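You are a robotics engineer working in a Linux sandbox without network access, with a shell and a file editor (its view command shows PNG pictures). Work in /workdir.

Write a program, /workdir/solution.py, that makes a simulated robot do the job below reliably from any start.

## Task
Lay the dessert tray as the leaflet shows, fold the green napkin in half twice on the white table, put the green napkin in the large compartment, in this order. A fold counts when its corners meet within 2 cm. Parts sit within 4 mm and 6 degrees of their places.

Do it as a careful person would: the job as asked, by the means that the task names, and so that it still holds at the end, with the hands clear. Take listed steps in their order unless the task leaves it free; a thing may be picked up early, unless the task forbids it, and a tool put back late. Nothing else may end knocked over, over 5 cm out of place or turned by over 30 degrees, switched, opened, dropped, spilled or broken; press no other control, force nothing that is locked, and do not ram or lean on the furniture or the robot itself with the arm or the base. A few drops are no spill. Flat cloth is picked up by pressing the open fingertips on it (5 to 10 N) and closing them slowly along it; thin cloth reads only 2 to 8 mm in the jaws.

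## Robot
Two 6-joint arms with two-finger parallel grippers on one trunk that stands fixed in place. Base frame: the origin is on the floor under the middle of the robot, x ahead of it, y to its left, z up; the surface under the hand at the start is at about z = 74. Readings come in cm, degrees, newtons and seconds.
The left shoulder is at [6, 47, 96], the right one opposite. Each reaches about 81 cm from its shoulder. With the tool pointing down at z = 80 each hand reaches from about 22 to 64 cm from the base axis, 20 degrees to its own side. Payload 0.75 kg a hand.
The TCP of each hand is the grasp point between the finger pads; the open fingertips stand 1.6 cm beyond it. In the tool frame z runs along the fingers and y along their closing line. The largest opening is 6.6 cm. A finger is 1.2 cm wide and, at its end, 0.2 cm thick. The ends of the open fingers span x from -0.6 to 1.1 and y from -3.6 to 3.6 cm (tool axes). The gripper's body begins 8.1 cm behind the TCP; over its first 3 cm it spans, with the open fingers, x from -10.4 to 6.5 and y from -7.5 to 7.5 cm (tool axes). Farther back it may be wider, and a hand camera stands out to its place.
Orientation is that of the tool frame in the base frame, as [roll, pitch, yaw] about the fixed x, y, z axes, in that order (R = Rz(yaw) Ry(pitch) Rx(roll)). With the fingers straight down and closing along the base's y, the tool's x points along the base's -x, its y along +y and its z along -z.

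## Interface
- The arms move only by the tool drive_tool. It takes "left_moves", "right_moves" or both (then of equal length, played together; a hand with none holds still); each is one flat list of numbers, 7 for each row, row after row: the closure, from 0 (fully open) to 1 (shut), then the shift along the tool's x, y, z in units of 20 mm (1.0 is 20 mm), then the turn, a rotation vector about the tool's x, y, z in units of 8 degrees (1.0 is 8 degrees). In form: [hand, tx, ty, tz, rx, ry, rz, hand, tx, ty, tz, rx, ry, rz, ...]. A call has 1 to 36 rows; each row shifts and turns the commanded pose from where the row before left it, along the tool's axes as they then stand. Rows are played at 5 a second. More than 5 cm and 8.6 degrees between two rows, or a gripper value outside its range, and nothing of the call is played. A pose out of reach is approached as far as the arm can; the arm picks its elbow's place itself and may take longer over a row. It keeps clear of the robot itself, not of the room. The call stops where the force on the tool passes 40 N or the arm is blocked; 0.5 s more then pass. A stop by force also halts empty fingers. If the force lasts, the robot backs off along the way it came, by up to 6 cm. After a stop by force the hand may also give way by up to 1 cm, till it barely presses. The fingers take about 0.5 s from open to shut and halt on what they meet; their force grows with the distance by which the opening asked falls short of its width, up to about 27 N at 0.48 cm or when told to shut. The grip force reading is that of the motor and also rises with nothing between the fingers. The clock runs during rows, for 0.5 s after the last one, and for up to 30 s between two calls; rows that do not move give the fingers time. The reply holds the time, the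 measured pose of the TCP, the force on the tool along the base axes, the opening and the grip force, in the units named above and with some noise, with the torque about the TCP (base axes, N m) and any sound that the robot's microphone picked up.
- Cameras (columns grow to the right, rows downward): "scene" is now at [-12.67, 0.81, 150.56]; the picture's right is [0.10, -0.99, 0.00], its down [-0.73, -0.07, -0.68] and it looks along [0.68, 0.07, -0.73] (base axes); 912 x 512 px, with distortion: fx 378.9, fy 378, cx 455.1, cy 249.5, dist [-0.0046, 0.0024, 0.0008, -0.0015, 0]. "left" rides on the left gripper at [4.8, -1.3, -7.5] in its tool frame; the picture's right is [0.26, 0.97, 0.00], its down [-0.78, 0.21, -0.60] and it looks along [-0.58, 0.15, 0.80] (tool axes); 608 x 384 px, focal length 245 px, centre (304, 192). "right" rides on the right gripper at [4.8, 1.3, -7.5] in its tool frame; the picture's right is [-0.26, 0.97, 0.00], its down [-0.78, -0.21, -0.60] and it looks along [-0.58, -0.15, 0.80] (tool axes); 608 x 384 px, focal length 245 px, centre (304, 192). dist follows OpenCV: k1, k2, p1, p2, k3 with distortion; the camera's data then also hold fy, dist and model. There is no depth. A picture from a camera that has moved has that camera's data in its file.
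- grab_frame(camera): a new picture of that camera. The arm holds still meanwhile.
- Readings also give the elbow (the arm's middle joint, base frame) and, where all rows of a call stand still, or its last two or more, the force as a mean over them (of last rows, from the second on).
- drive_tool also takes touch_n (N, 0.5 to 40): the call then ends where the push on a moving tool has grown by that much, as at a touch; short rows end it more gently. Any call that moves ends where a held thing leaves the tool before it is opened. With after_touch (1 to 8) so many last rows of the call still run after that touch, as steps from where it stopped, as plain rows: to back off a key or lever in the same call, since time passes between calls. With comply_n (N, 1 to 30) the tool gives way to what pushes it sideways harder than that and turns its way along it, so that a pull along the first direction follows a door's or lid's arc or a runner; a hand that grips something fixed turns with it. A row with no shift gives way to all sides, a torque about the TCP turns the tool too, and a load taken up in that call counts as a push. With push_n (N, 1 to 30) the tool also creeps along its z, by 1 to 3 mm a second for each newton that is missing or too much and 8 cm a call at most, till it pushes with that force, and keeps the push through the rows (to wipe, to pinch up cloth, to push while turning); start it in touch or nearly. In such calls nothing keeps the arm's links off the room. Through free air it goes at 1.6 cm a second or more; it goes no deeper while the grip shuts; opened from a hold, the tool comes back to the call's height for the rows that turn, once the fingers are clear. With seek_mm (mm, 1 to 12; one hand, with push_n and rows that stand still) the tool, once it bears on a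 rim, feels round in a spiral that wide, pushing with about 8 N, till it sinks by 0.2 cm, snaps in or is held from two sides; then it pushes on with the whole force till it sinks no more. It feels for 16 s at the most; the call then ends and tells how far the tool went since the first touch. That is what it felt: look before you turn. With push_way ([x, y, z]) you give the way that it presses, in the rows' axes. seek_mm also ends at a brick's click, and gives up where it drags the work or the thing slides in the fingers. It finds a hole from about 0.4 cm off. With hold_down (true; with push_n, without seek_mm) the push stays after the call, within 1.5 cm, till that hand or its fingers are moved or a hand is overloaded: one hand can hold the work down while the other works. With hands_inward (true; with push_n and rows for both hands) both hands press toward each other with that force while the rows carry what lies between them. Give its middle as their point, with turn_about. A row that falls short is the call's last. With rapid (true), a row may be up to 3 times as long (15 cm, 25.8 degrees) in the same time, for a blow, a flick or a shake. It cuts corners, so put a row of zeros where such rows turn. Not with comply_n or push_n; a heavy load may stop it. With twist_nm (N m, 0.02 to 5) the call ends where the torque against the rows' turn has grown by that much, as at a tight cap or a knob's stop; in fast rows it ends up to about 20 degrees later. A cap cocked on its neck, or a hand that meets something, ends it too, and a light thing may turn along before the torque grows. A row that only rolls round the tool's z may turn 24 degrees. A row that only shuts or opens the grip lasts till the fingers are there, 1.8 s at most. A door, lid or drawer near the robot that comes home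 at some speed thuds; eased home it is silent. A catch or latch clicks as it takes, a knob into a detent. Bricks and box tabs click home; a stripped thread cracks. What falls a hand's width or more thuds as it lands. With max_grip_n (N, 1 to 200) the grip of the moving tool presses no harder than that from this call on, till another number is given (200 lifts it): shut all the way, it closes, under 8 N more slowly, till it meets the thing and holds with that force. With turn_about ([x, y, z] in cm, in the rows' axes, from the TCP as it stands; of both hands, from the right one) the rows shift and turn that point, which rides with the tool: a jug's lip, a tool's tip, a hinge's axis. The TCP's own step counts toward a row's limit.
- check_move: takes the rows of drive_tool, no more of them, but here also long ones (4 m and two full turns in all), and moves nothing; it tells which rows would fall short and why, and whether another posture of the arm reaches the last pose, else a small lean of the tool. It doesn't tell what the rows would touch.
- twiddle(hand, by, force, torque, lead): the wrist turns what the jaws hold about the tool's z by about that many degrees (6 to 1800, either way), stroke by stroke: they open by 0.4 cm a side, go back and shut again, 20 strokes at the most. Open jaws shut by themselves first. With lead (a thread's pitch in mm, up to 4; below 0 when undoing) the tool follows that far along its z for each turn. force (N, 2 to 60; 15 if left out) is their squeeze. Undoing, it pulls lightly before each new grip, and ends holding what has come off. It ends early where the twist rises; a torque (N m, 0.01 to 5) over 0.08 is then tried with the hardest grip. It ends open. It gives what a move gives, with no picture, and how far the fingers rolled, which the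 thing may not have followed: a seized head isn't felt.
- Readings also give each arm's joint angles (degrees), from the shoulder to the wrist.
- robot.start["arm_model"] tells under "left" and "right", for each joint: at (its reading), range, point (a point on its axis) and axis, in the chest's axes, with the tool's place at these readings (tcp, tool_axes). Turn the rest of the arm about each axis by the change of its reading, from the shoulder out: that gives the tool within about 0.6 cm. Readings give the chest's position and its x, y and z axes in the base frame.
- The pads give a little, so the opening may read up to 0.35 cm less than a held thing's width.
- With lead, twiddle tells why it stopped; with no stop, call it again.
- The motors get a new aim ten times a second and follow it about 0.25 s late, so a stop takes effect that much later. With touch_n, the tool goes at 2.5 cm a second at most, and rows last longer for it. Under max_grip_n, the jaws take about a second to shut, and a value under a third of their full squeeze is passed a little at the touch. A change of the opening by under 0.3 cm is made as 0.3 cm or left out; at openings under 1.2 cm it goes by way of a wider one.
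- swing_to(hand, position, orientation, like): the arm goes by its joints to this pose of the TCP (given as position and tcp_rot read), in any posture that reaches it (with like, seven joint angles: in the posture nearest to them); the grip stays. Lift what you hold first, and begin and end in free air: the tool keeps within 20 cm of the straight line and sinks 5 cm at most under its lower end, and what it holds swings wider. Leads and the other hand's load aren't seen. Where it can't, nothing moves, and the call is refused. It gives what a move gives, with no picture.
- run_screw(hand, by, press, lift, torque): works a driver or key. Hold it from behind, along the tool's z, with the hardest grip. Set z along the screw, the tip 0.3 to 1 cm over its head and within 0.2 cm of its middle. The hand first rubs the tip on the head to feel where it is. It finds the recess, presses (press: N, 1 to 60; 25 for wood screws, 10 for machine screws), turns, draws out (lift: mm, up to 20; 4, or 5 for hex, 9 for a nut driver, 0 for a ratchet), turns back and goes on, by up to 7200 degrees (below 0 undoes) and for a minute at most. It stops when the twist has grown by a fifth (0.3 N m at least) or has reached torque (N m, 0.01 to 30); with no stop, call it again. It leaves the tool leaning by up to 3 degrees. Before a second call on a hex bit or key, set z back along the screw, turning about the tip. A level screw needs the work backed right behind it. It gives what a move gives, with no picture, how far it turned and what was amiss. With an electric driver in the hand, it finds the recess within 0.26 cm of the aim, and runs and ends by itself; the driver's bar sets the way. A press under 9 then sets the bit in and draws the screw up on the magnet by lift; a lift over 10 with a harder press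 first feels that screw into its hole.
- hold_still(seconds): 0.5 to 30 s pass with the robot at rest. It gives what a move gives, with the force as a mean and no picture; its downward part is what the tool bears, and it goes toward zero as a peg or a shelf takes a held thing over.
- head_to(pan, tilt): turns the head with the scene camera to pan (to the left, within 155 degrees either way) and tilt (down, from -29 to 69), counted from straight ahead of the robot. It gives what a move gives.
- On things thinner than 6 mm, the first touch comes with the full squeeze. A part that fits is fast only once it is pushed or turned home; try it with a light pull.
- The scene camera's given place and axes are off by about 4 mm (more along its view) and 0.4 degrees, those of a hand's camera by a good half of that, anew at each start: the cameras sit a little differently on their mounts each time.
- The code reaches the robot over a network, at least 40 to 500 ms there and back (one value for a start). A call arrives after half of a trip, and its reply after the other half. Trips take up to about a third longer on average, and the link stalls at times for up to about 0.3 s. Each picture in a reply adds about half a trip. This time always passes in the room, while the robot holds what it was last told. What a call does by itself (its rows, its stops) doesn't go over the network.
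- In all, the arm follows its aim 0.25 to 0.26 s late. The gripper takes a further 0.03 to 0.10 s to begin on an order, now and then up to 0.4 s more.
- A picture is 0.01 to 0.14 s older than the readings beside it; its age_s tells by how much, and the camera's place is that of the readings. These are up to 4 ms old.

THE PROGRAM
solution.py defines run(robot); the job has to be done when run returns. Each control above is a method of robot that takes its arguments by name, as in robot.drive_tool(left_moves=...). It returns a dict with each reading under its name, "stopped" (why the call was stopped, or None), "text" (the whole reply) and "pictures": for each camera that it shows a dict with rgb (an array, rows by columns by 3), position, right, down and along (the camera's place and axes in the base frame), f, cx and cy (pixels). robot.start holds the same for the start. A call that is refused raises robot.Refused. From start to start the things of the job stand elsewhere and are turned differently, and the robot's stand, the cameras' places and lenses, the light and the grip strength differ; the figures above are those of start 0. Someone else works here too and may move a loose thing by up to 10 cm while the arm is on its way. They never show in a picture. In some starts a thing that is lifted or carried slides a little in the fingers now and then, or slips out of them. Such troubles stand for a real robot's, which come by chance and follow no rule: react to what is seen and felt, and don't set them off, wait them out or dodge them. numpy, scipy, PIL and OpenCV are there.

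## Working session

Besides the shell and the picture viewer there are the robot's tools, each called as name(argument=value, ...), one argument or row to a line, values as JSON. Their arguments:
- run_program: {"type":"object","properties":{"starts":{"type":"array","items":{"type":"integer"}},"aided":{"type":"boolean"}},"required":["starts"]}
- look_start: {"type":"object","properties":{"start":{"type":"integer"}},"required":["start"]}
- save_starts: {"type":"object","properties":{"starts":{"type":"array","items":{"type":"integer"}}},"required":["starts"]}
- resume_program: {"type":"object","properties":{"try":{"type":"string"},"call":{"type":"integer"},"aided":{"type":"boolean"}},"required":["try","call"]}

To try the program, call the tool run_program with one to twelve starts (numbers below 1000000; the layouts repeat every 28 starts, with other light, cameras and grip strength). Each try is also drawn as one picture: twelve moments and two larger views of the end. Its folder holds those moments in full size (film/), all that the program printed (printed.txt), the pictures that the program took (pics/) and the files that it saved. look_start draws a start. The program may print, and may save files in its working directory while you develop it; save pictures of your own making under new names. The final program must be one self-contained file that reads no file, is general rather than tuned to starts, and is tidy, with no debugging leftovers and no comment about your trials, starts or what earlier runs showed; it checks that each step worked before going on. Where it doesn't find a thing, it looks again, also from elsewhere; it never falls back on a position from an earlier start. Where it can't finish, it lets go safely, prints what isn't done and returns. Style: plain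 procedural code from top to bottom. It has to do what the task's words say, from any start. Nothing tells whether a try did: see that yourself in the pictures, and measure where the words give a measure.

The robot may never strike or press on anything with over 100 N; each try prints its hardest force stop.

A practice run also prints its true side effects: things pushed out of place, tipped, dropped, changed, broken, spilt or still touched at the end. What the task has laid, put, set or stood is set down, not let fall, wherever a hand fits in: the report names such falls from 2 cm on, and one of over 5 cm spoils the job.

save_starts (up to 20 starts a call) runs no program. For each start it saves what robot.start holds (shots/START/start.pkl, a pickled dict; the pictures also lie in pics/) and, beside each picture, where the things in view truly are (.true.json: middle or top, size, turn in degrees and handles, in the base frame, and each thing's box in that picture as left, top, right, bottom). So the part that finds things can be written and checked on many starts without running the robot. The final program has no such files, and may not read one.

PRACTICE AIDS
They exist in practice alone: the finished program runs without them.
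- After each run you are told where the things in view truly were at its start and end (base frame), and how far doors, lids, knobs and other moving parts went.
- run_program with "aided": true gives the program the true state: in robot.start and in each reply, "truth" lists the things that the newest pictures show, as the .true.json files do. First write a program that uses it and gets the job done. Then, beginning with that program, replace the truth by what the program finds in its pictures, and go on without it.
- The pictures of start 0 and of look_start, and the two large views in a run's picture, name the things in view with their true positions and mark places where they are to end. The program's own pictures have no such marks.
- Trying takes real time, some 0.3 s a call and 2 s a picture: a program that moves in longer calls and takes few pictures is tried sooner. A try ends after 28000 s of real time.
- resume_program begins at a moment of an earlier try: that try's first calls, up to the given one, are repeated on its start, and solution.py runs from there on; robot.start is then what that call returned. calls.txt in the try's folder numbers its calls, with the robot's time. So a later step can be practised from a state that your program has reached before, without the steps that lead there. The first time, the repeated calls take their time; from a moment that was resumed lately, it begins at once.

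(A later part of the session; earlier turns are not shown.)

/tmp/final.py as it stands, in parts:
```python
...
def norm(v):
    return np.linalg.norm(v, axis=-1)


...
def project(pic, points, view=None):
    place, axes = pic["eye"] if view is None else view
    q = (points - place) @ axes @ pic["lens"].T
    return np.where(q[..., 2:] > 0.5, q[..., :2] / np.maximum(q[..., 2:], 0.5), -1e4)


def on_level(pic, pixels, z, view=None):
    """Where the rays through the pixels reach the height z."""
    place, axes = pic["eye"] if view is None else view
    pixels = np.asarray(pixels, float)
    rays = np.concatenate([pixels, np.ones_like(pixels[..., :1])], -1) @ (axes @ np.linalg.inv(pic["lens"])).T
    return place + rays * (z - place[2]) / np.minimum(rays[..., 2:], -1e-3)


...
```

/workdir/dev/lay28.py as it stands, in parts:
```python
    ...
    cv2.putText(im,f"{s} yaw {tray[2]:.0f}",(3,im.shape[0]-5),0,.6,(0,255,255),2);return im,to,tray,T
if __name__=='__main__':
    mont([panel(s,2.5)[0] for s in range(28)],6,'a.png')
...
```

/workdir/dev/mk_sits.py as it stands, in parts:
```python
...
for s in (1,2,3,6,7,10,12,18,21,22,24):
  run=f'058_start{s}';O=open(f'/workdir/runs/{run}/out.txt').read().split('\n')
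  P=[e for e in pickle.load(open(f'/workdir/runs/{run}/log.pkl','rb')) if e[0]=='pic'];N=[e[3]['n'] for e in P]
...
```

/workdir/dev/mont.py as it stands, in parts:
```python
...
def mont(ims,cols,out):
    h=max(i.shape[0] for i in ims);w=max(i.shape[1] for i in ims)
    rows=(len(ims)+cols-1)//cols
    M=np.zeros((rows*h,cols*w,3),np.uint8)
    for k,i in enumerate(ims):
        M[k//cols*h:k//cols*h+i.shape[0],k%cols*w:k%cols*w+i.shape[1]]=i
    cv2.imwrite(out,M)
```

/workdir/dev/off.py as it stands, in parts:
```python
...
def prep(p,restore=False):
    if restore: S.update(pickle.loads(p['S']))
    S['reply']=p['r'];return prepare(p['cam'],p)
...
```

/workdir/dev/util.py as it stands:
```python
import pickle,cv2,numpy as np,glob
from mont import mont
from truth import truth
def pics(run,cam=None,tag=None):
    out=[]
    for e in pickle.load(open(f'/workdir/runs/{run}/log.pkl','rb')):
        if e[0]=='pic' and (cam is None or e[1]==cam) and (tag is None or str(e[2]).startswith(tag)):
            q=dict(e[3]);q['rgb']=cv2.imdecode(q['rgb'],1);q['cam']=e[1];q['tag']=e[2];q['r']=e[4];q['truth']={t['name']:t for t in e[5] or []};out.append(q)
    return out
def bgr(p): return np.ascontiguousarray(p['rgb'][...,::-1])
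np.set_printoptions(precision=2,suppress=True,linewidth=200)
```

```bash
cd /workdir/runs; for s in 8 16 20 22 26; do echo "=== $s"; grep -E "## strip|STRIP |GOAL|SWUNG|## square|## ready|NUDGE|GATHER|## towed|## stowed|INSIDE|Not done|real" 062_start$s/out.txt | cut -c1-170 | tail -22; done
```

```text
=== 8
585 ## strip t 1094.3 open 0.49 R [-0.2  0.  -0.8] L [-0.1  0.4  0. ] [3 2 0 1]
586 STRIP [15.   14.25 14.  ] [8.1 8.2 8.5 8.3 8.4 8.2 8.1 7.9 8.2 8.3 8.3 8.2 8.2 8.3 8.1]
590 GOAL [51.71 -4.09] [[50.4, 29.4], [50.3, 29.8], [51.3, -3.5], [51.6, -3.5]]
593 SWUNG [-0.5  1. ] miss [-0.71 -0.7 ] peep 0.86 [[50.4, -3.6], [50.9, -2.2], [51.2, -3.5], [51.3, -3.8]]
595 SWUNG [-0.93  0.92] miss [ 0.3  -0.01] peep 0.68 [[49.4, -4.1], [50.0, -3.0], [51.2, -3.5], [51.3, -3.8]]
599 ## square t 1126.3 open 0.27 gap 1.94 K [50.4 -3.6 74.5] [[-1.1, -0.5, 0.0], [-0.5, 0.6, 0.0], [0.8, 0.1, -0.4], [0.8, -0.2, 0.3]] real 3654
604 ## ready t 1136.5 open 0.27 gap 1.94 K [50.4 -3.6 74.5] [[-1.1, -0.5, 0.0], [-0.5, 0.6, 0.0], [0.8, 0.1, -0.4], [0.8, -0.2, 0.3]] real 3673
604 NUDGE 1.15 left [43.12  4.25 74.  ] [0. 0. 0.] 95.0 -90.0
real 3723
=== 16
386 STRIP [14.75 15.25 14.25] [7.3 7.6 7.9 7.7 7.8 7.6 7.7 8.3 8.1 7.9 8.  7.5 8.1 8.1 7.7]
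390 GOAL [51.88 -4.18] [[50.8, -4.3], [51.3, -3.7], [51.0, 29.5], [49.3, 27.5]]
393 SWUNG [-0.5 -0.2] miss [-0.1   0.86] peep 0.45 [[50.8, -4.1], [51.0, -3.7], [51.8, -5.0], [50.5, -3.3]]
397 ## square t 760.3 open 0.26 gap 2.56 K [51.  -4.  74.4] [[-0.3, -0.0, -0.3], [0.0, 0.2, -0.3], [0.8, -1.0, -0.3], [-0.6, 0.8, 1.0]] real 2468
402 ## ready t 770.9 open 0.26 gap 2.56 K [51.  -4.  74.4] [[-0.3, -0.0, -0.3], [0.0, 0.2, -0.3], [0.8, -1.0, -0.3], [-0.6, 0.8, 1.0]] real 2494
402 NUDGE 1.45 left [43.5   2.88 74.  ] [0. 0. 0.] 95.0 -90.0
410 ## ready t 794.9 open 0.27 gap 2.32 K [51.1  5.9 74.4] [[-0.1, -0.3, -0.3], [-0.3, 0.1, -0.3], [1.1, 0.2, -0.3], [-0.8, -0.1, 1.0]] real 2573
410 NUDGE 1.35 left [41.81  2.41 74.  ] [ 0.5  -3.95  0.  ] 31.89 -90.0
418 ## ready t 816.8 open 0.27 gap 2.34 K [50.9  4.2 74.4] [[-0.1, -0.3, -0.3], [-0.3, 0.1, -0.3], [1.1, 0.2, -0.3], [-0.8, -0.2, 1.0]] real 2626
418 NUDGE 1.11 right [41.8  -0.15 74.  ] [ 0.13 -1.99  0.  ] 26.57 60.0
426 ## ready t 838.4 open 0.26 gap 2.39 K [48.6  5.9 74.4] [[0.0, -0.3, -0.3], [-0.4, 0.0, -0.3], [0.9, 0.7, -0.3], [-0.7, -0.5, 1.0]] real 2655
434 GATHER w 0.2 left lying 0.0
437 ## towed t 867.1 open 0.25 gap 2.32 K [35.3 -6.4 74.4] [[0.2, 0.2, -0.3], [0.1, -0.3, -0.3], [-1.0, 0.5, -0.3], [0.7, -0.4, 1.0]] real 2720
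440 ## towed t 869.7 open 0.25 gap 2.32 K [36.7 -7.6 74.4] [[0.2, 0.2, -0.3], [0.2, -0.3, -0.3], [-1.0, 0.5, -0.3], [0.7, -0.4, 1.0]] real 2734
443 ## towed t 876.5 open 0.25 gap 1.93 K [ 45.2 -25.   76.8] [[0.3, 0.2, -0.4], [0.1, 0.1, -0.4], [-0.7, 0.8, 0.3], [0.2, -0.9, 0.4]] real 2781
450 ## stowed t 888.3 open 0.26 gap 2.01 K [ 45.2 -25.   76.8] [[0.3, 0.1, -0.4], [0.1, 0.0, -0.4], [-0.7, 0.8, 0.4], [0.2, -1.0, 0.4]] real 2816
450 INSIDE [-10.81  -9.71] [6.24 7.83]
450 NUDGE 0.31 right [ 53.19 -36.89  74.6 ] [ 0.89 -2.31 -0.  ] 0.0 150.0
459 ## stowed t 910.5 open 0.27 gap 2.27 K [ 46.2 -26.6  75. ] [[0.3, 0.0, -0.3], [0.1, -0.1, -0.3], [-0.6, 0.8, -0.2], [0.3, -0.9, 1.0]] real 2869
459 INSIDE [-10.04  -9.42] [8.72 9.11]
483 ## stowed t 963.4 open 0.27 gap 2.27 K [ 46.2 -26.6  75. ] [[0.3, 0.0, -0.3], [0.1, -0.1, -0.3], [-0.6, 0.8, -0.2], [0.3, -0.9, 1.0]] real 2950
real 2950
=== 20
469 ## strip t 797.3 open 0.49 R [-0.5  0.5  0. ] L [-0.3  0.6  0. ] [1 0 2 3]
470 STRIP [15.25 14.75 14.5 ] [8.  8.  8.3 8.1 8.4 8.1 7.9 7.7 8.  7.7 7.8 7.8 8.1 7.8 7.6]
474 GOAL [51.71 -5.15] [[51.0, -5.1], [51.6, -5.6], [51.6, 27.4], [51.5, 28.0]]
476 SWUNG [-0.5 -0.2] miss [0.06 0.2 ] peep 0.15 [[51.0, -5.1], [51.5, -5.8], [51.1, -5.1], [51.5, -5.0]]
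480 ## square t 820.4 open 0.27 gap 0.9 K [51.2 -5.2 74.2] [[-0.2, 0.2, -0.1], [0.1, -0.6, -0.0], [-0.1, 0.1, 0.1], [0.2, 0.2, 0.1]] real 2697
485 ## ready t 830.6 open 0.27 gap 0.9 K [51.2 -5.2 74.2] [[-0.2, 0.2, -0.1], [0.1, -0.6, -0.0], [-0.1, 0.1, 0.1], [0.2, 0.2, 0.1]] real 2715
485 NUDGE 1.35 left [43.    3.12 74.  ] [0. 0. 0.] 95.0 -90.0
493 ## ready t 852.2 open 0.26 gap 2.89 K [52.  -0.9 74.3] [[-0.2, -0.5, -0.2], [0.4, -1.0, -0.2], [-0.1, -0.5, 0.3], [-0.2, 1.8, 0.0]] real 2767
501 GATHER w 0.18 left lying 0.0
504 ## towed t 881.0 open 0.26 gap 2.01 K [56.4  7.2 74.3] [[0.1, -0.3, -0.2], [0.7, 0.3, -0.1], [0.5, -0.1, 0.3], [-1.3, 0.1, 0.0]] real 2876
507 ## towed t 884.4 open 0.26 gap 3.09 K [59.  -0.8 74.3] [[-0.6, 1.0, -0.2], [-0.1, 1.5, -0.2], [1.1, -1.4, 0.3], [-0.6, -1.0, 0.1]] real 2901
510 ## towed t 889.8 open 0.32 gap 15.7 K [ 59.8 -19.6  74.8] [[-4.4, 5.9, -0.7], [-4.5, 6.0, -0.6], [5.2, -6.3, 0.5], [3.9, -5.5, 0.8]] real 2943
517 ## stowed t 900.1 open 0.34 gap 15.7 K [ 59.8 -19.6  74.8] [[-4.4, 5.9, -0.7], [-4.5, 6.0, -0.6], [5.2, -6.3, 0.5], [3.9, -5.5, 0.8]] real 2971
517 INSIDE [-19.48  -8.85] [7.43 9.67]
real 3723
=== 22
482 ## strip t 878.2 open 0.49 R [ 0.2  0.6 -0.2] L [-0.4  1.3  0. ] [2 3 1 0]
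483 STRIP [15.   14.75 14.5 ] [7.9 7.9 7.9 8.  8.  8.  8.  7.8 8.1 7.9 7.6 7.4 7.7 7.9 7.7]
487 GOAL [51.59 -4.59] [[50.6, 29.9], [51.0, 28.6], [51.4, -4.1], [51.7, -3.6]]
490 SWUNG [-0.5  1. ] miss [-0.35 -0.91] peep 1.07 [[51.7, -2.7], [51.5, -0.9], [51.2, -4.0], [51.6, -3.4]]
492 SWUNG [-0.71  0.62] miss [0.49 0.02] peep 0.0 [[51.2, -3.6], [51.1, -1.7], [51.2, -4.0], [51.6, -3.4]]
496 ## square t 910.4 open 0.26 gap 2.32 K [51.1 -3.2 74.3] [[-0.0, -0.4, 0.1], [-0.2, 1.5, 0.1], [-0.0, -0.8, -0.1], [0.3, -0.3, -0.0]] real 3008
501 ## ready t 921.0 open 0.26 gap 2.32 K [51.1 -3.2 74.3] [[-0.0, -0.4, 0.1], [-0.2, 1.5, 0.1], [-0.0, -0.8, -0.1], [0.3, -0.3, -0.0]] real 3027
501 NUDGE 1.16 left [43.38  4.38 74.  ] [0. 0. 0.] 95.0 -90.0
509 ## ready t 944.0 open 0.27 gap 2.37 K [52.4  5.9 74.3] [[0.2, -0.2, 0.0], [-1.3, 0.8, 0.1], [0.6, -0.6, -0.1], [0.4, 0.1, -0.1]] real 3082
509 NUDGE 1.15 left [41.65  4.23 74.  ] [-0.5 -5.   0. ] 41.19 -90.0
517 ## ready t 964.6 open 0.26 gap 2.33 K [49.6  6.6 74.3] [[0.2, -0.1, 0.0], [-1.4, 0.1, 0.1], [0.9, -0.2, -0.1], [0.4, 0.3, -0.1]] real 3134
525 GATHER w 0.34 left lying 0.0
528 ## towed t 1001.2 open 0.21 gap 2.23 K [42.6 -4.3 74.3] [[-0.1, 0.4, 0.0], [0.9, -1.1, 0.1], [-0.4, 0.7, -0.1], [-0.4, 0.1, -0.1]] real 3284
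531 ## towed t 1005.3 open 0.2 gap 2.26 K [ 49.3 -11.4  74.3] [[0.0, 0.3, 0.0], [0.6, -1.3, 0.1], [-0.2, 0.8, -0.1], [-0.4, 0.1, -0.1]] real 3305
534 ## towed t 1011.5 open 0.22 gap 2.02 K [ 53.9 -29.1  75. ] [[0.2, 0.2, 0.2], [-0.2, -1.3, -0.0], [0.1, 0.7, 0.0], [-0.1, 0.4, -0.1]] real 3340
541 ## stowed t 1022.5 open 0.26 gap 2.02 K [ 53.9 -29.1  75. ] [[0.2, 0.3, 0.1], [-0.2, -1.3, -0.0], [0.1, 0.7, 0.1], [-0.1, 0.4, -0.1]] real 3381
541 INSIDE [-8.35 -8.16] [8.65 9.25]
565 ## stowed t 1074.6 open 0.26 gap 2.02 K [ 53.9 -29.1  75. ] [[0.2, 0.3, 0.1], [-0.2, -1.3, -0.0], [0.1, 0.7, 0.1], [-0.1, 0.4, -0.1]] real 3454
real 3454
=== 26
657 ## strip t 1091.6 open 0.49 R [1.  2.3 1.2] L [0.9 1.5 0. ] [0 1 3 2]
658 STRIP [14.75 15.   14.  ] [7.4 7.5 8.  7.6 7.9 8.  8.  8.1 7.9 8.  8.1 8.1 7.7 7.5 7.6]
662 GOAL [51.76 -4.13] [[50.0, -5.2], [51.0, -2.8], [51.2, 29.6], [50.5, 28.0]]
real 3737
```

```bash
cd /workdir/runs; grep -E "^(48[0-9]|49[0-9]|50[0-9]) " 062_start20/out.txt | cut -c1-200; echo; grep -E "^(40[2-9]|41[0-9]|42[0-6]) " 062_start16/out.txt | cut -c1-160; echo;  grep -E "^(50[1-9]|51[0-7]) " 062_start22/out.txt | cut -c1-160; cat ../dev/mv.py; ls 062_start20/pics | awk -F_ '$1>=476 && $1<=520' | tr '\n' ' '
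```

```text
480 ## square t 820.4 open 0.27 gap 0.9 K [51.2 -5.2 74.2] [[-0.2, 0.2, -0.1], [0.1, -0.6, -0.0], [-0.1, 0.1, 0.1], [0.2, 0.2, 0.1]] real 2697
485 ## ready t 830.6 open 0.27 gap 0.9 K [51.2 -5.2 74.2] [[-0.2, 0.2, -0.1], [0.1, -0.6, -0.0], [-0.1, 0.1, 0.1], [0.2, 0.2, 0.1]] real 2715
485 SQUARE [43.    3.12] [16.5  16.75] 0.0 0.95
485 TRAY [ 49.25 -33.16 -90.81] goal [ 48.05 -33.16 -90.81]
485 NUDGE 1.35 left [43.    3.12 74.  ] [0. 0. 0.] 95.0 -90.0
487 differ 0.5
488 nudged f [-13.3, 16.6, 3.3] 74.3
493 ## ready t 852.2 open 0.26 gap 2.89 K [52.  -0.9 74.3] [[-0.2, -0.5, -0.2], [0.4, -1.0, -0.2], [-0.1, -0.5, 0.3], [-0.2, 1.8, 0.0]] real 2767
493 SQUARE [42.15  4.18] [17.31 16.84] 18.43 0.91
493 TRAY [ 49.25 -33.16 -90.81] goal [ 48.05 -33.16 -90.81]
493 SCOOP 0.37 [33.94  1.44 74.  ] [ 0.71  0.28 -0.64]
496 edge at 0.0 0.62
497 low [-3.0, -7.0, 5.5] [-0.98 -0.31  0.03]
501 GATHER w 0.18 left lying 0.0
501 TOW [47.66  5.95] [ 55.05 -25.96] 293.49 [0.3 0.3 0.4 0.5 0.5 0.8 2.3 4.2 3.1 2.8 2.8 2.4 2.  1.9 1.9 1.9 1.9 1.9 1.8 1.8 1.8 1.7]
504 ## towed t 881.0 open 0.26 gap 2.01 K [56.4  7.2 74.3] [[0.1, -0.3, -0.2], [0.7, 0.3, -0.1], [0.5, -0.1, 0.3], [-1.3, 0.1, 0.0]] real 2876
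507 ## towed t 884.4 open 0.26 gap 3.09 K [59.  -0.8 74.3] [[-0.6, 1.0, -0.2], [-0.1, 1.5, -0.2], [1.1, -1.4, 0.3], [-0.6, -1.0, 0.1]] real 2901

402 ## ready t 770.9 open 0.26 gap 2.56 K [51.  -4.  74.4] [[-0.3, -0.0, -0.3], [0.0, 0.2, -0.3], [0.8, -1.0, -0.3], [-0.6, 0.8, 1.0]] real 2494
402 SQUARE [43.5   2.88] [17.5  17.25] 0.0 0.89
402 TRAY [ 45.8  -36.26 -91.13] goal [ 44.66 -36.23 -91.14]
402 NUDGE 1.45 left [43.5   2.88 74.  ] [0. 0. 0.] 95.0 -90.0
404 differ 0.35
405 nudged f [-11.3, 16.9, 4.5] 74.46
410 ## ready t 794.9 open 0.27 gap 2.32 K [51.1  5.9 74.4] [[-0.1, -0.3, -0.3], [-0.3, 0.1, -0.3], [1.1, 0.2, -0.3], [-0.8, -0.1, 1.0]] real 2573
410 SQUARE [41.81  2.41] [17.22 16.77] -31.89 0.9
410 TRAY [ 45.8  -36.26 -91.13] goal [ 44.66 -36.23 -91.14]
410 SCOOP 4.82 [34.5   6.95 74.  ] [ 0.72 -0.05 -0.69]
410 NUDGE 1.35 left [41.81  2.41 74.  ] [ 0.5  -3.95  0.  ] 31.89 -90.0
412 differ 0.56
413 nudged f [-10.6, 16.2, 6.1] 74.42
418 ## ready t 816.8 open 0.27 gap 2.34 K [50.9  4.2 74.4] [[-0.1, -0.3, -0.3], [-0.3, 0.1, -0.3], [1.1, 0.2, -0.3], [-0.8, -0.2, 1.0]] real 2626
418 SQUARE [41.8  -0.15] [16.99 16.77] -26.57 0.9
418 TRAY [ 45.8  -36.26 -91.13] goal [ 44.66 -36.23 -91.14]
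418 SCOOP 2.76 [34.87  4.99 74.  ] [ 0.73 -0.05 -0.69]
418 NUDGE 1.11 right [41.8  -0.15 74.  ] [ 0.13 -1.99  0.  ] 26.57 60.0
420 differ 0.56
421 nudged f [-7.3, -5.4, 4.4] 74.6
426 ## ready t 838.4 open 0.26 gap 2.39 K [48.6  5.9 74.4] [[0.0, -0.3, -0.3], [-0.4, 0.0, -0.3], [0.9, 0.7, -0.3], [-0.7, -0.5, 1.0]] real 2655
426 SQUARE [41.97 -2.13] [16.9  16.59] -1.33 0.91
426 TRAY [ 45.8  -36.26 -91.13] goal [ 44.66 -36.23 -91.14]
426 SCOOP 0.2 [33.48 -3.43 74.  ] [ 0.75  0.09 -0.66]

501 ## ready t 921.0 open 0.26 gap 2.32 K [51.1 -3.2 74.3] [[-0.0, -0.4, 0.1], [-0.2, 1.5, 0.1], [-0.0, -0.8, -0.1], [0.3, -0.3, -0.0]] real 3027
501 SQUARE [43.38  4.38] [17.75 16.25] 0.0 0.92
501 TRAY [ 51.5  -37.65 -99.16] goal [ 50.89 -37.65 -99.16]
501 NUDGE 1.16 left [43.38  4.38 74.  ] [0. 0. 0.] 95.0 -90.0
503 differ 0.5
504 nudged f [-10.4, 17.4, 5.8] 74.31
509 ## ready t 944.0 open 0.27 gap 2.37 K [52.4  5.9 74.3] [[0.2, -0.2, 0.0], [-1.3, 0.8, 0.1], [0.6, -0.6, -0.1], [0.4, 0.1, -0.1]] real 3082
509 SQUARE [41.65  4.23] [16.35 17.29] -41.19 0.91
509 TRAY [ 51.5  -37.65 -99.16] goal [ 50.89 -37.65 -99.16]
509 SCOOP 1025.83 [35.5   9.61 74.  ] [ 0.85 -0.04 -0.53]
509 NUDGE 1.15 left [41.65  4.23 74.  ] [-0.5 -5.   0. ] 41.19 -90.0
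511 differ 0.35
512 nudged f [-9.8, 14.6, 6.0] 74.33
517 ## ready t 964.6 open 0.26 gap 2.33 K [49.6  6.6 74.3] [[0.2, -0.1, 0.0], [-1.4, 0.1, 0.1], [0.9, -0.2, -0.1], [0.4, 0.3, -0.1]] real 3134
517 SQUARE [40.62 -0.4 ] [16.57 16.72] -11.31 0.93
517 TRAY [ 51.5  -37.65 -99.16] goal [ 50.89 -37.65 -99.16]
517 SCOOP 0.75 [32.79  2.7  74.  ] [ 0.74  0.02 -0.67]
"""mv.py batch start:call,call ... (env N cols): chosen pictures of several runs"""
import cv2,numpy as np,sys,os
from util import *
n=int(os.environ.get('N',4));w=min(1700//n,608);o=[]
for a in sys.argv[2:]:
    s,c=a.split(':');P={p['n']:p for p in pics(f'{sys.argv[1]}_start{s}')}
    for k in map(int,c.split(',')):
        p=P[min(P,key=lambda j:abs(j-k))]
        o.append(cv2.putText(cv2.resize(bgr(p)[190:370,290:575] if p['cam']=='scene' else bgr(p),(w,w*12//19),interpolation=cv2.INTER_CUBIC),f"{s}:{p['n']} {p['cam'][0]}",(3,14),0,.5,(0,255,255),2))
o+=[o[0]*0]*(-len(o)%n);mont(o,n,'a.png')
479_scene.json 479_scene.png 481_left.json 481_left.png 482_right.json 482_right.png 493_right.json 493_right.png 496_left.json 496_left.png 508_left.json 508_left.png 512_left.json 512_left.png 513_right.json 513_right.png 514_scene.json 514_scene.png 515_scene.json 515_scene.png 519_scene.json 519_scene.png 
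```

```bash
cd /workdir/dev; N=4 python mv.py 062 20:480,485,487,493 16:402,404,410,418 22:501,503,509,517; cat p1_arm.py | sed -n 1,267p
```

```text
"""Lay the dessert tray, fold the napkin in half twice and put it in the large compartment.

Lengths are in cm and angles in degrees; places are in the base frame unless said otherwise.
"""
import itertools

import cv2
import numpy as np
from scipy import ndimage
from scipy.optimize import least_squares
from scipy.spatial.transform import Rotation

TABLE = 74.0                                    # height of the table top
TIP = 1.6                                       # fingertips beyond the TCP
TIPS = np.array([0.38, 0.0, TIP])               # the middle of the fingertips (tool frame)
OPENING = 6.6
SIDE = {"left": 1, "right": -1}
UP = np.array([0.0, 0.0, 1.0])
FLANGE = np.array([[0.0, 0, 1], [0, 1, 0], [-1, 0, 0]])     # tool axes in the last link
# Usual size of an arm's errors: joint offsets, camera shift and turn, base shift and tilt, link lengths.
ARM_ERRORS = np.array([0.8, 0.3, 0.3, 3, 1.5, 3] + [0.2] * 3 + [0.25] * 3 + [0.4, 0.4, 0.2, 0.35, 0.35, 0.15, 0.15])
JOINT_RANGES = np.array([[-170, -100, 13, -135, 7, -171], [170, 69.5, 175, 135, 124, 171]])
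NO_ERROR = np.zeros(19)

S = {}                                          # all that is known about the robot and the room


class Unfinished(Exception):
    """A step of the job that could not be done."""


# ---------------------------------------------------------------- geometry

def rot_x(a):
    c, s = np.cos(np.radians(a)), np.sin(np.radians(a))
    return np.array([[1, 0, 0], [0, c, -s], [0, s, c]])


def rot_y(a):
    c, s = np.cos(np.radians(a)), np.sin(np.radians(a))
    return np.array([[c, 0, s], [0, 1, 0], [-s, 0, c]])


def rot_z(a):
    c, s = np.cos(np.radians(a)), np.sin(np.radians(a))
    return np.array([[c, -s, 0], [s, c, 0], [0, 0, 1]])


def rot_vec(v):
    return cv2.Rodrigues(np.radians(np.asarray(v, float)))[0]


def turn_of(R):
    return Rotation.from_matrix(R).as_rotvec(degrees=True)


def norm(v):
    return np.linalg.norm(v, axis=-1)


def unit(v):
    return v / np.maximum(norm(v), 1e-9)[..., None]


def cross(a, b):
    return a[..., 0] * b[..., 1] - a[..., 1] * b[..., 0]


def wrap(a, period=360):
    return (a + period / 2) % period - period / 2


def heading(v):
    return np.degrees(np.arctan2(v[1], v[0]))


def at(place, z):
    return np.array([place[0], place[1], z], float)


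# ---------------------------------------------------------------- the arms

def shoulder(hand):
    return np.array([6.0, 47.0 * SIDE[hand], 96.0])


def bearing(hand, place):
    return heading(at(place, 0) - shoulder(hand))


def tool_axes(yaw, lean=0.0, toward=None):
    """Fingers down and camera facing yaw; then the fingers swing by lean, by default toward yaw."""
    toward = yaw if toward is None else toward
    return rot_z(toward) @ rot_y(-lean) @ rot_z(yaw - toward) @ np.diag([-1.0, 1, -1])


def forward(hand, q, error=NO_ERROR):
    """The tool's pose at these joint angles, on an arm that is built with these errors."""
    q = q + error[:6]
    upper = rot_x(error[15]) @ rot_y(error[16]) @ rot_z(q[0]) @ rot_y(q[1])
    fore = upper @ rot_y(q[2] - 90)
    R = fore @ rot_x(q[3]) @ rot_y(q[4]) @ rot_x(q[5]) @ FLANGE
    wrist = shoulder(hand) + error[12:15] + upper @ [6, 0, 30 + error[17]] + (30 + error[18]) * fore[:, 0]
    return wrist + 20 * R[:, 2], R


def inverse(hand, p, R):
    """Joint angles for a pose; beyond the reach, those of the stretched arm."""
    wrist = p - 20 * R[:, 2] - shoulder(hand)
    upper, crank = np.hypot(30, 6), np.degrees(np.arctan2(6, 30))
    d = np.clip(norm(wrist), 5, upper + 29.999)
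    rise = np.degrees(np.arcsin(wrist[2] / norm(wrist)))
    a = np.degrees(np.arccos((upper ** 2 + d * d - 900) / (2 * upper * d)))
    b = np.degrees(np.arccos((900 + d * d - upper ** 2) / (60 * d)))
    M = (rot_z(heading(wrist)) @ rot_y(b - rise)).T @ R @ FLANGE.T
    last = np.degrees([np.arctan2(M[1, 0], -M[2, 0]), np.arccos(np.clip(M[0, 0], -1, 1)),
                       np.arctan2(M[0, 1], M[0, 2])])
    return np.array([heading(wrist), 90 - rise - a - crank, a + b + crank, *last])


def ease(hand, p, R):
    """Degrees left to the nearest joint limit or stretched posture; below 0 the pose is unusable."""
    q = inverse(hand, p, R)
    return min(67.5 - q[1], q[1] + 70, q[2] - 44, 165 - q[2], 120 - abs(q[3]),
               q[4] - 10, 120 - q[4], 168 - abs(q[5]))


def read_joints(hand):
    R = Rotation.from_euler("xyz", S["reply"][hand + "_tcp_rot"], degrees=True).as_matrix()
    return inverse(hand, np.array(S["reply"][hand + "_position"], float), R)


def tcp(hand):
    """The true pose of the tool: the readings, corrected by the errors that the calibration found."""
    return forward(hand, read_joints(hand), S["error"][hand])


def joints_for(hand, p, R):
    """What the joints read when the tool truly has this pose."""
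    plain = inverse(hand, p, R)
    q = plain - S["error"][hand][:6]
    return q + plain - inverse(hand, *forward(hand, q, S["error"][hand]))


def width(hand):
    return S["reply"][hand + "_gripper_width"]


def drive(rows, **options):
    """Play rows for one or both hands; returns why the robot stopped, or None."""
    for first in range(0, len(next(iter(rows.values()))), 36):
        moves = {hand + "_moves": [float(v) for row in rows[hand][first:first + 36] for v in row]
                 for hand in rows}
        S["reply"] = S["robot"].drive_tool(**moves, **options)
        if S["reply"]["stopped"] or "out of reach" in S["reply"]["text"]:
            for hand in rows:
                S["lead"][hand] = np.zeros(6)
            return S["reply"]["stopped"] or "out of reach"
    return None


def command_for(q, lead):
    """The command under which the soft joints rest at q, each having last moved in the sense of lead."""
    fore = np.sin(np.radians(q[1] + q[2]))
    load = 0.37 * np.sin(np.radians(q[1] + 11)) + 0.36 * fore
    friction = np.array([0.13, 0.52 + 0.9 * load, 0.35, 0.12, 0.15, 0.18])
    return q + lead * friction - np.array([0, 1.9 * load, 0.4 * fore, 0, 0, 0])


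def follow(paths, rest=0, spread=1, **options):
    """Take each hand through its list of poses, with at least spread rows from one to the next."""
    commands = {}
    for hand, poses in paths.items():
        q, lead = read_joints(hand), S["lead"][hand]
        commands[hand] = [command_for(q, lead)]
        for p, R in poses:
            goal = joints_for(hand, p, R)
            wrist = q[3:] if abs(goal[3]) > 135 else q[3:] + wrap(goal[3:] - q[3:])
            goal = np.clip(np.r_[goal[:3], wrist], *JOINT_RANGES)
            moving = abs(goal - q) > [0.05, 0.07, 0.08, 0.15, 0.15, 0.3]
            lead, q = np.where(moving, np.sign(goal - q), lead), np.where(moving, goal, q)
            commands[hand].append(command_for(q, lead))
        S["lead"][hand] = lead
    rows = {hand: [] for hand in paths}
    for k in range(len(next(iter(paths.values())))):
        for pieces in itertools.count(spread):
            new = {}
            for hand in paths:
                poses = [forward(hand, q) for q in np.linspace(*commands[hand][k:k + 2], pieces + 1)]
                new[hand] = [np.r_[S["closure"][hand], R0.T @ (p1 - p0) / 2, turn_of(R0.T @ R1) / 8]
                             for (p0, R0), (p1, R1) in zip(poses, poses[1:])]
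            if all(norm(row[1:4]) < 2.45 and norm(row[4:]) < 1.06 for hand in new for row in new[hand]):
                break
        for hand in paths:
            rows[hand] += new[hand]
    for hand in paths:
        rows[hand] += [[S["closure"][hand], 0, 0, 0, 0, 0, 0]] * rest
    return drive(rows, **options)


def move(goals, step=3.0, rest=0, **options):
    """Take each hand along straight lines through its waypoints, in step with the other hand."""
    paths = {hand: [tcp(hand)] for hand in goals}
    for k in range(len(next(iter(goals.values())))):
        legs = {hand: (goals[hand][k][0] - paths[hand][-1][0],
                       turn_of(paths[hand][-1][1].T @ goals[hand][k][1])) for hand in goals}
        n = int(np.ceil(max(max(norm(shift) / step, norm(turn) / 7.5, 0.5) for shift, turn in legs.values())))
        for hand, (shift, turn) in legs.items():
            p, R = paths[hand][-1]
            paths[hand] += [(p + shift * i / n, R @ rot_vec(turn * i / n)) for i in range(1, n + 1)]
    return follow({hand: path[1:] for hand, path in paths.items()}, rest, **options)


def settle(hand, goal, axis=None, point=(0, 0, 0), within=0.06, press=0.65):
    """Creep a point of the tool forward along the axis onto the goal, or till it bears on something.

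    Sideways it is steered by the wrist alone, whose joints stick the least. Returns how far it stays short.
    """
    asked, first = 0.0, None
    for _ in range(16):
        p, R = tcp(hand)
        ahead = R[:, 2] if axis is None else axis
        x, y, short = np.linalg.solve(np.column_stack([R[:, 0], R[:, 1], ahead]), goal - p - R @ point)
        first = short if first is None else first
        strain, aside = asked - (first - short), np.hypot(x, y)
        if strain > (press if short > 0.22 else 0.3) or short < 0.08 and aside < within:
            break
        step = np.clip(short, 0, 0.3) * (aside < max(2 * within, 0.3 * short))
        x, y = np.array([x, y]) * min(0.85, 0.4 / max(aside, 0.1))
        asked += step
        if drive({hand: [np.r_[S["closure"][hand], (step * ahead @ R + [x, y, 0]) / 2, np.degrees([-y, x, 0]) / 160]]}):
            return short
    if strain > 0.25:
        drive({hand: [np.r_[S["closure"][hand], (0.15 - strain) * ahead @ R / 2, 0, 0, 0]]})
    return short


def way(hand, p, R, count=4):
    """Waypoints to a pose, along which the wrist rolls the way round that its joint allows."""
    p0, R0 = tcp(hand)
    roll0, roll1 = inverse(hand, p0, R0)[5], inverse(hand, p, R)[5]
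    swing = turn_of((R0 @ rot_z(-roll0)).T @ R @ rot_z(-roll1))
    return [(p0 + t * (p - p0), R0 @ rot_z(-roll0) @ rot_vec(t * swing) @ rot_z(roll0 + t * (roll1 - roll0)))
            for t in np.arange(1, count + 1) / count]


def set_jaws(hands, opening, steps=1, **options):
    rows = {}
    for hand in hands:
        closures = np.linspace(S["closure"][hand], np.clip(1 - opening / OPENING, 0, 1), steps + 1)[1:]
        rows[hand] = [[c, 0, 0, 0, 0, 0, 0] for c in closures]
        S["closure"][hand] = closures[-1]
    return drive(rows, **options)


def park(*hands):
    """Lift the hands and take them to their own sides, out of the scene camera's view of the work."""
    for attempt in range(5):
        goals = {}
        for hand in hands:
            p, R = tcp(hand)
            home, aside = np.array([27.0, 67.0 * SIDE[hand], 100.0]), p + attempt * np.array([0, 4 * SIDE[hand], 0])
            if norm(p - home) > 3:
                goals[hand] = [(at(q, max(q[2], 95.0)), Q) for q, Q in [(aside, R)] + way(hand, home, tool_axes(0))]
        if not goals or not move(goals, step=4.0):
            return
    raise Unfinished("an arm is blocked")
```

View /workdir/dev/a.png

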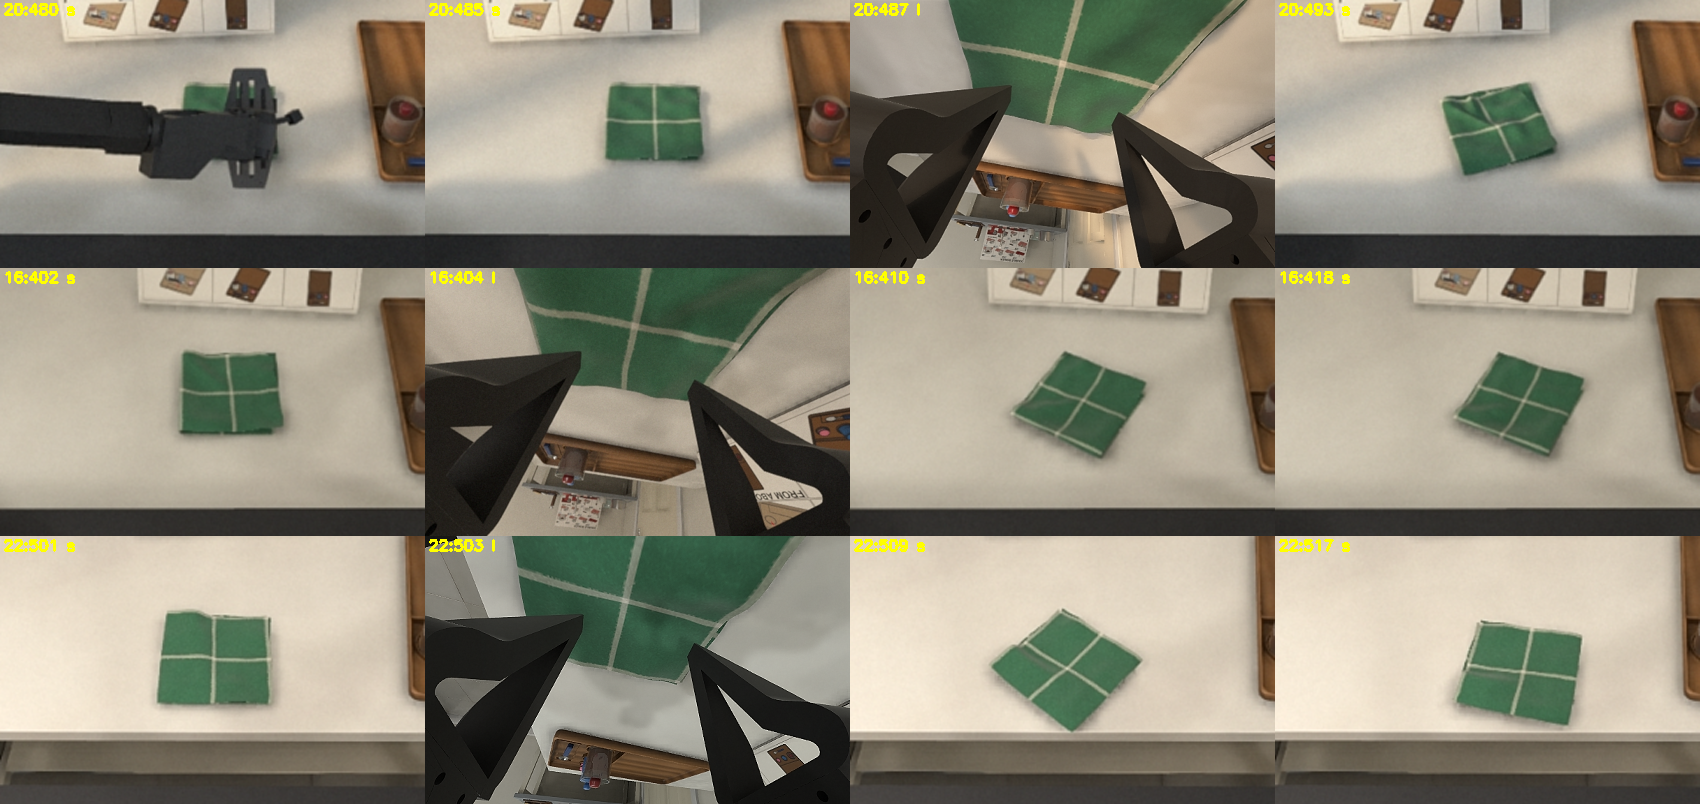

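```bash
cd /workdir/dev; cat off.py util.py y5.py; sed -n 1,200p devrun.py | head -120; grep -n "def " p2_see.py
```

```text
"""offline helpers"""
import devrun,types,os
from util import *
G=devrun.load(*[p for p in ['p1_arm','p2_see','p3_parts','p4_lay','p5_cloth','p6_fold'] if os.path.exists(f'/workdir/dev/{p}.py')]);globals().update({k:v for k,v in G.items() if not k.startswith('__')})
def start(s):
    d=pickle.load(open(f'/workdir/shots/{s}/start.pkl','rb'));begin(types.SimpleNamespace(start=d));return d
def prep(p,restore=False):
    if restore: S.update(pickle.loads(p['S']))
    S['reply']=p['r'];return prepare(p['cam'],p)
G['L']=types.SimpleNamespace(tag='',n='')
import pickle,cv2,numpy as np,glob
from mont import mont
from truth import truth
def pics(run,cam=None,tag=None):
    out=[]
    for e in pickle.load(open(f'/workdir/runs/{run}/log.pkl','rb')):
        if e[0]=='pic' and (cam is None or e[1]==cam) and (tag is None or str(e[2]).startswith(tag)):
            q=dict(e[3]);q['rgb']=cv2.imdecode(q['rgb'],1);q['cam']=e[1];q['tag']=e[2];q['r']=e[4];q['truth']={t['name']:t for t in e[5] or []};out.append(q)
    return out
def bgr(p): return np.ascontiguousarray(p['rgb'][...,::-1])
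np.set_printoptions(precision=2,suppress=True,linewidth=200)
def main(robot):
    print(time.strftime('%H:%M:%S'))
    if START>=28: return
    quick_start(robot);S['parts']={};take_stock([]);home=S['tray']
    S['parts']={n:standing(from_tray(PARTS[n]['place'])) for n in (GLASS,JUG)}
    S["berth"] = tray_for_napkin(home)
    unturned = tray_pose(from_tray(COMPARTMENT, S["berth"]), home[2])
    slide_tray(unturned);slide_tray(S["berth"], 3.0)
    set_jaws(SIDE, OPENING, max_grip_n=200)
    do_napkin();note('DONE')
"""dev-only wrapper: logs every call"""
import pickle,time,cv2,sys,traceback,numpy as np
np.set_printoptions(precision=2,suppress=True,linewidth=220)
class Logged:
    def __init__(s,robot):
        s.robot=robot;s.start=robot.start;s.Refused=robot.Refused;s.log=[];s.last=robot.start;s.t0=time.time();s.truth={};s.n=0;s.S={};s.tag=''
        s.truth.update({t['name']:t for t in robot.start.get('truth') or []})
    def __getattr__(s,name):
        def call(**k):
            if time.time()-s.t0>s.limit: raise TimeoutError('dev time limit')
            r=getattr(s.robot,name)(**k);s.n+=1
            s.truth.update({t['name']:t for t in r.get('truth') or []})
            who='>'.join(f.name for f in traceback.extract_stack()[-5:-1])
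            if name=='grab_frame':
                q=dict(r['pictures'][k['camera']]);q['rgb']=cv2.imencode('.png',q['rgb'])[1];q['n']=s.n;q['who']=who
                q['S']=pickle.dumps({a:b for a,b in s.S.items() if a not in('robot','reply')})
                s.log.append(('pic',k['camera'],s.tag,q,{a:b for a,b in s.last.items() if a!='pictures'},list(s.truth.values())))
            else:
                if 'left_position' in r: s.last=r
                s.log.append((name,k,who,{a:b for a,b in r.items() if a!='pictures'},s.n))
                if r.get('stopped') and 'touch_n' not in k: print('  STOP',s.n,who,r['stopped'][:150])
                if 'out of reach' in r.get('text',''): print('  SHORT',s.n,who,[l for l in r['text'].split('\n') if 'out of reach' in l][0].replace('out of reach, approached as far as the arm can','')[:150])
            return r
        return call
    def save(s):
        pickle.dump(s.log,open('log.pkl','wb'));print('real',round(time.time()-s.t0))
def load(*parts):
    g={}
    g['note']=lambda *a:print(getattr(g.get('L'),'n',''),*[round(float(x),2) if isinstance(x,(float,np.floating)) else x for x in a])
    for p in parts: exec(compile(open(f'/workdir/dev/{p}.py').read(),p+'.py','exec'),g)
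    return g
def go(robot,parts,main,limit=600):
    g=load(*parts);L=Logged(robot);L.S=g['S'];L.limit=limit;g['L']=L
    out=sys.stdout;sys.stdout=open('out.txt','w',buffering=1)
    try: g[main](L)
    except Exception: traceback.print_exc(file=sys.stdout);print(traceback.format_exc()[-120:],file=out)
    finally: L.save();sys.stdout=out
8:def given_axes(shot):
13:def prepare(camera, shot):
49:def look(camera):
53:def mount(hand, error):
59:def eye(pic, error):
68:def project(pic, points, view=None):
74:def on_level(pic, pixels, z, view=None):
82:def sample(layer, pixels, outside=0.0):
86:def across(pic, points, along, outward, view=None):
95:def snap(pixels, normals, reach, response, least):
106:def finger_edges(pic, side):
110:def match_fingers(pics, reach=18):
140:def tray_outline():
164:def from_tray(points, tray=None):
169:def in_tray(points):
173:def match_tray(pic, view, tray, reach):
183:    def response(q):
195:def misfit(pic, view, points, pixels, normals):
199:def tamed(residuals, scale):
204:def fit_tray(pic, tray, reaches, slack=(1e-3, 1e-3), view=None):
210:    def view_of(x):
216:        def residuals(x):
231:def from_above(pic, layer, z, outside=0.0):
237:def find_tray(pic):
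252:def sight_tray(pic):
258:    def overlap(turn):
```

```bash
cd /workdir/dev; cat > cs.py <<'E'
"""cs.py runs...: corner close-ups at GOAL (right, left) and last SWUNG"""
import sys,re
from off import *
def corners(p):
    t=p['truth'][NAPKIN]
    return np.array([v for k,v in t.items() if 'corner' in k][0])
def patch(pic,c,K,label,h=6,w=210):
    u=np.linspace(h,-h,w);P=np.dstack([c[0]+u[:,None]+0*u,c[1]+u[None]+0*u[:,None],np.full((w,w),74.25)])
    px=project(pic,P).astype(np.float32)
    im=cv2.remap(pic['raw'],px[...,0],px[...,1],cv2.INTER_CUBIC)
    for i,k in enumerate(K):
        q=on_level(pic,project(pic,k),74.25);x,y=(h-(q[1]-c[1]))/(2*h)*w,(h-(q[0]-c[0]))/(2*h)*w
        cv2.circle(im,(int(x),int(y)),3,[(0,0,255),(255,0,255),(255,80,0),(0,200,255)][i],-1)
    return cv2.putText(im,label,(2,12),0,.42,(0,0,0),1)
if __name__=='__main__':
  o=[]
  for run in sys.argv[1:]:
    lines=open(f'/workdir/runs/{run}/out.txt').read().split('\n')
    P={p['n']:p for p in pics(run,'scene')}
    goals=[int(l.split()[0]) for l in lines if ' GOAL ' in l];sw=[int(l.split()[0]) for l in lines if ' SWUNG ' in l]
    for g in goals:
        s=[k for k in sw if g<k<g+14]
        if not s: continue
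        for n,ends in ((g,(1,-1)),(s[-1],(0,))):
            p=P[n];pic=prep(p,True);pic['raw']=bgr(p);K=corners(p)
            for e in ends:
                k=K[(K[:,1]-K[:,1].mean())*e>=0]
                o.append(patch(pic,k.mean(0)+[-2.5,2.5*(1 if e<=0 else -1),0],K,f"{run[1:3]}/{run[9:]}:{n} {'SLR'[e]} {norm(k[:,None]-k).max():.1f}"))
  o+=[o[0]*0]*(-len(o)%9);mont(o,9,'a.png')
E
grep -l " SWUNG " ../runs/0{57,58,59,60,61,62}*/out.txt | cut -d/ -f3 | tr '\n' ' '; python cs.py $(grep -l " SWUNG " ../runs/0{59,60,61,62}*/out.txt | cut -d/ -f3)
```

```text
058_start10 059_start0 059_start12 059_start13 059_start17 059_start23 059_start7 062_start1 062_start16 062_start20 062_start22 062_start6 062_start8 
```

View /workdir/dev/a.png

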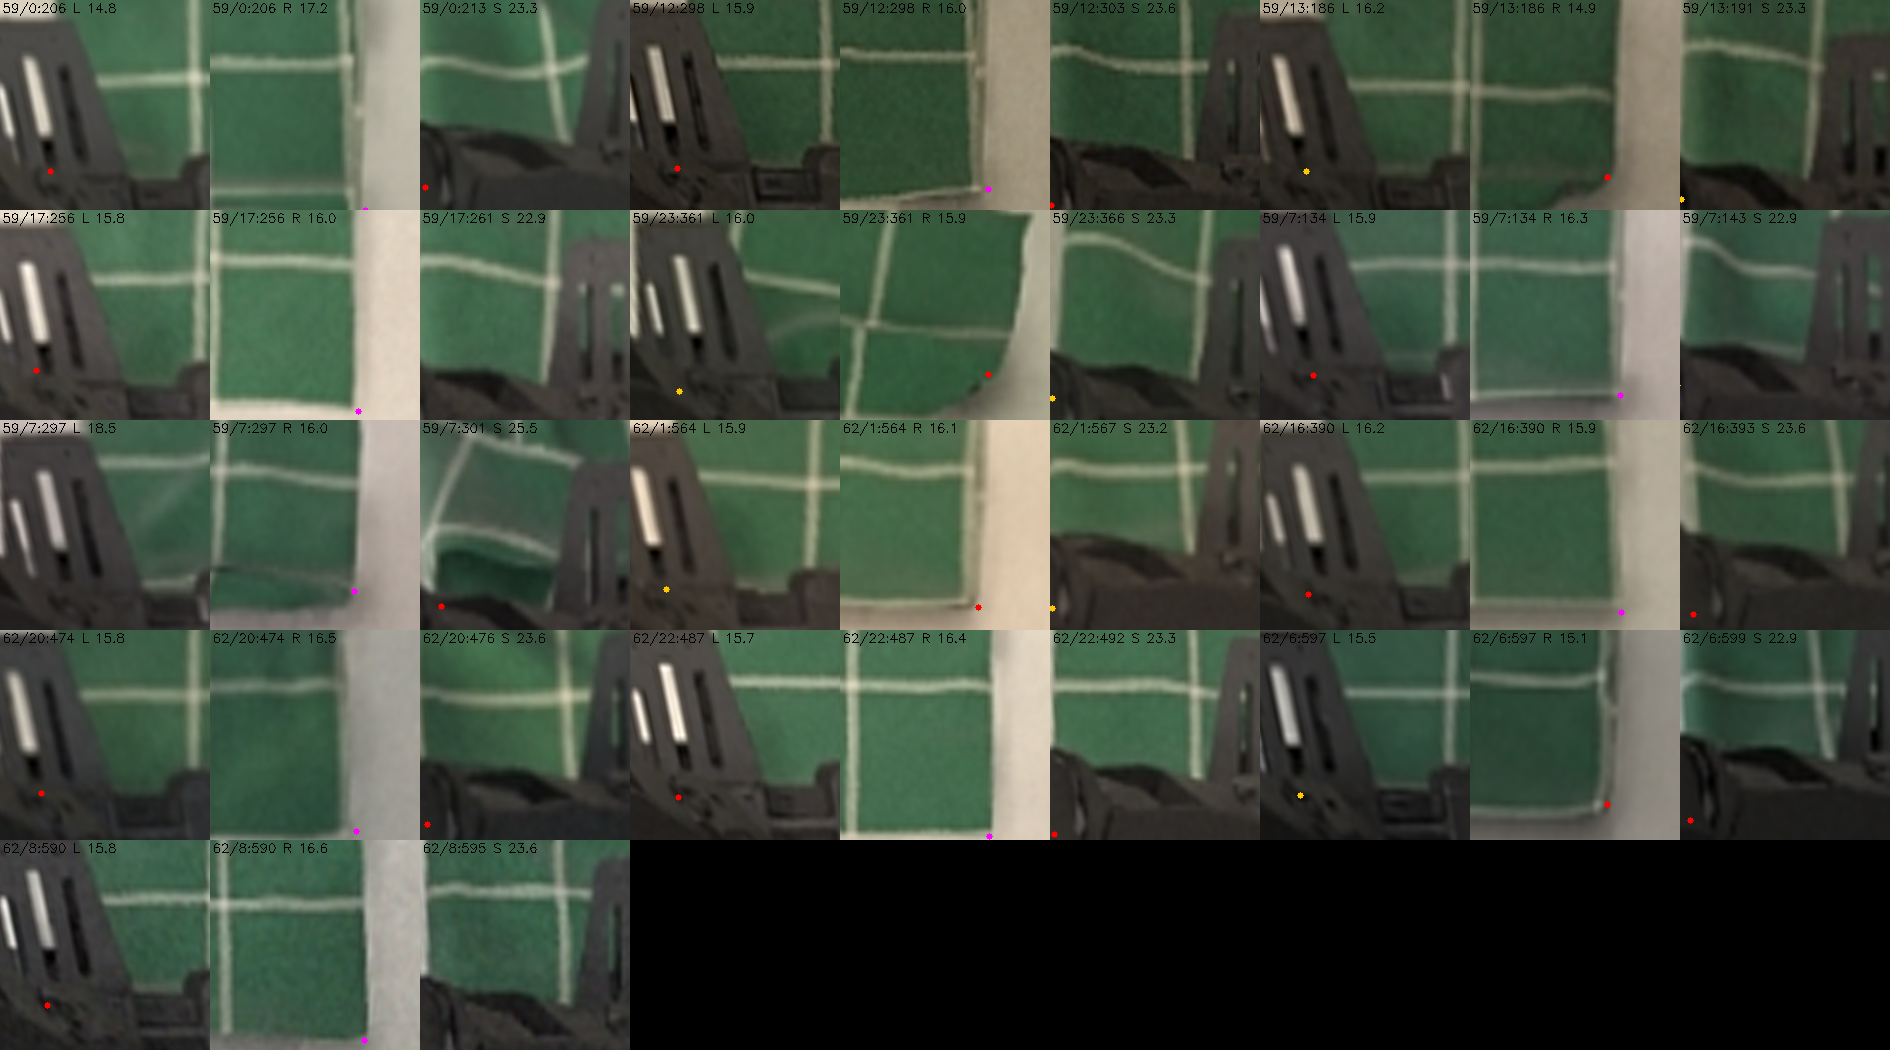

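```bash
cd /workdir/dev; grep -n -A6 "def true_corners" *.py | head -20; python - <<'E'
from off import *
p=pics('062_start20','scene')[-1];print(p['truth'][NAPKIN])
E
```

```text
xc.py:58:def true_corners():
xc.py-59-    return np.array(L.truth[NAPKIN]['own_corners'])[:,:2].round(1).tolist() if NAPKIN in L.truth else ''
xc.py-60-def true_border():
xc.py-61-    if NAPKIN not in L.truth: return ''
xc.py-62-    C=np.array(L.truth[NAPKIN]['own_corners'])[:,:2];return np.sign(C[0]-C.mean(0))
{'name': 'green napkin', 'centre': [37.5, 8.0, 74.4], 'corners': [[25.5, -8.0, 74.5], [50.9, -6.8, 74.4], [54.1, 23.9, 74.1], [25.2, 24.2, 76.4]], 'top_z': 77.4, 'own_corners': [[25.5, -8.0, 74.5], [26.5, 24.2, 74.1], [54.1, 23.9, 74.1], [49.6, -7.2, 75.3]], 'lies_open': 0.81}
```

```bash
cd /workdir/dev; sed -i "s/if 'corner' in k/if 'own_corner' in k/" cs.py; python cs.py $(grep -l " SWUNG " ../runs/0{58,59,60,61,62}*/out.txt | cut -d/ -f3)
```

```text
(no output)
```

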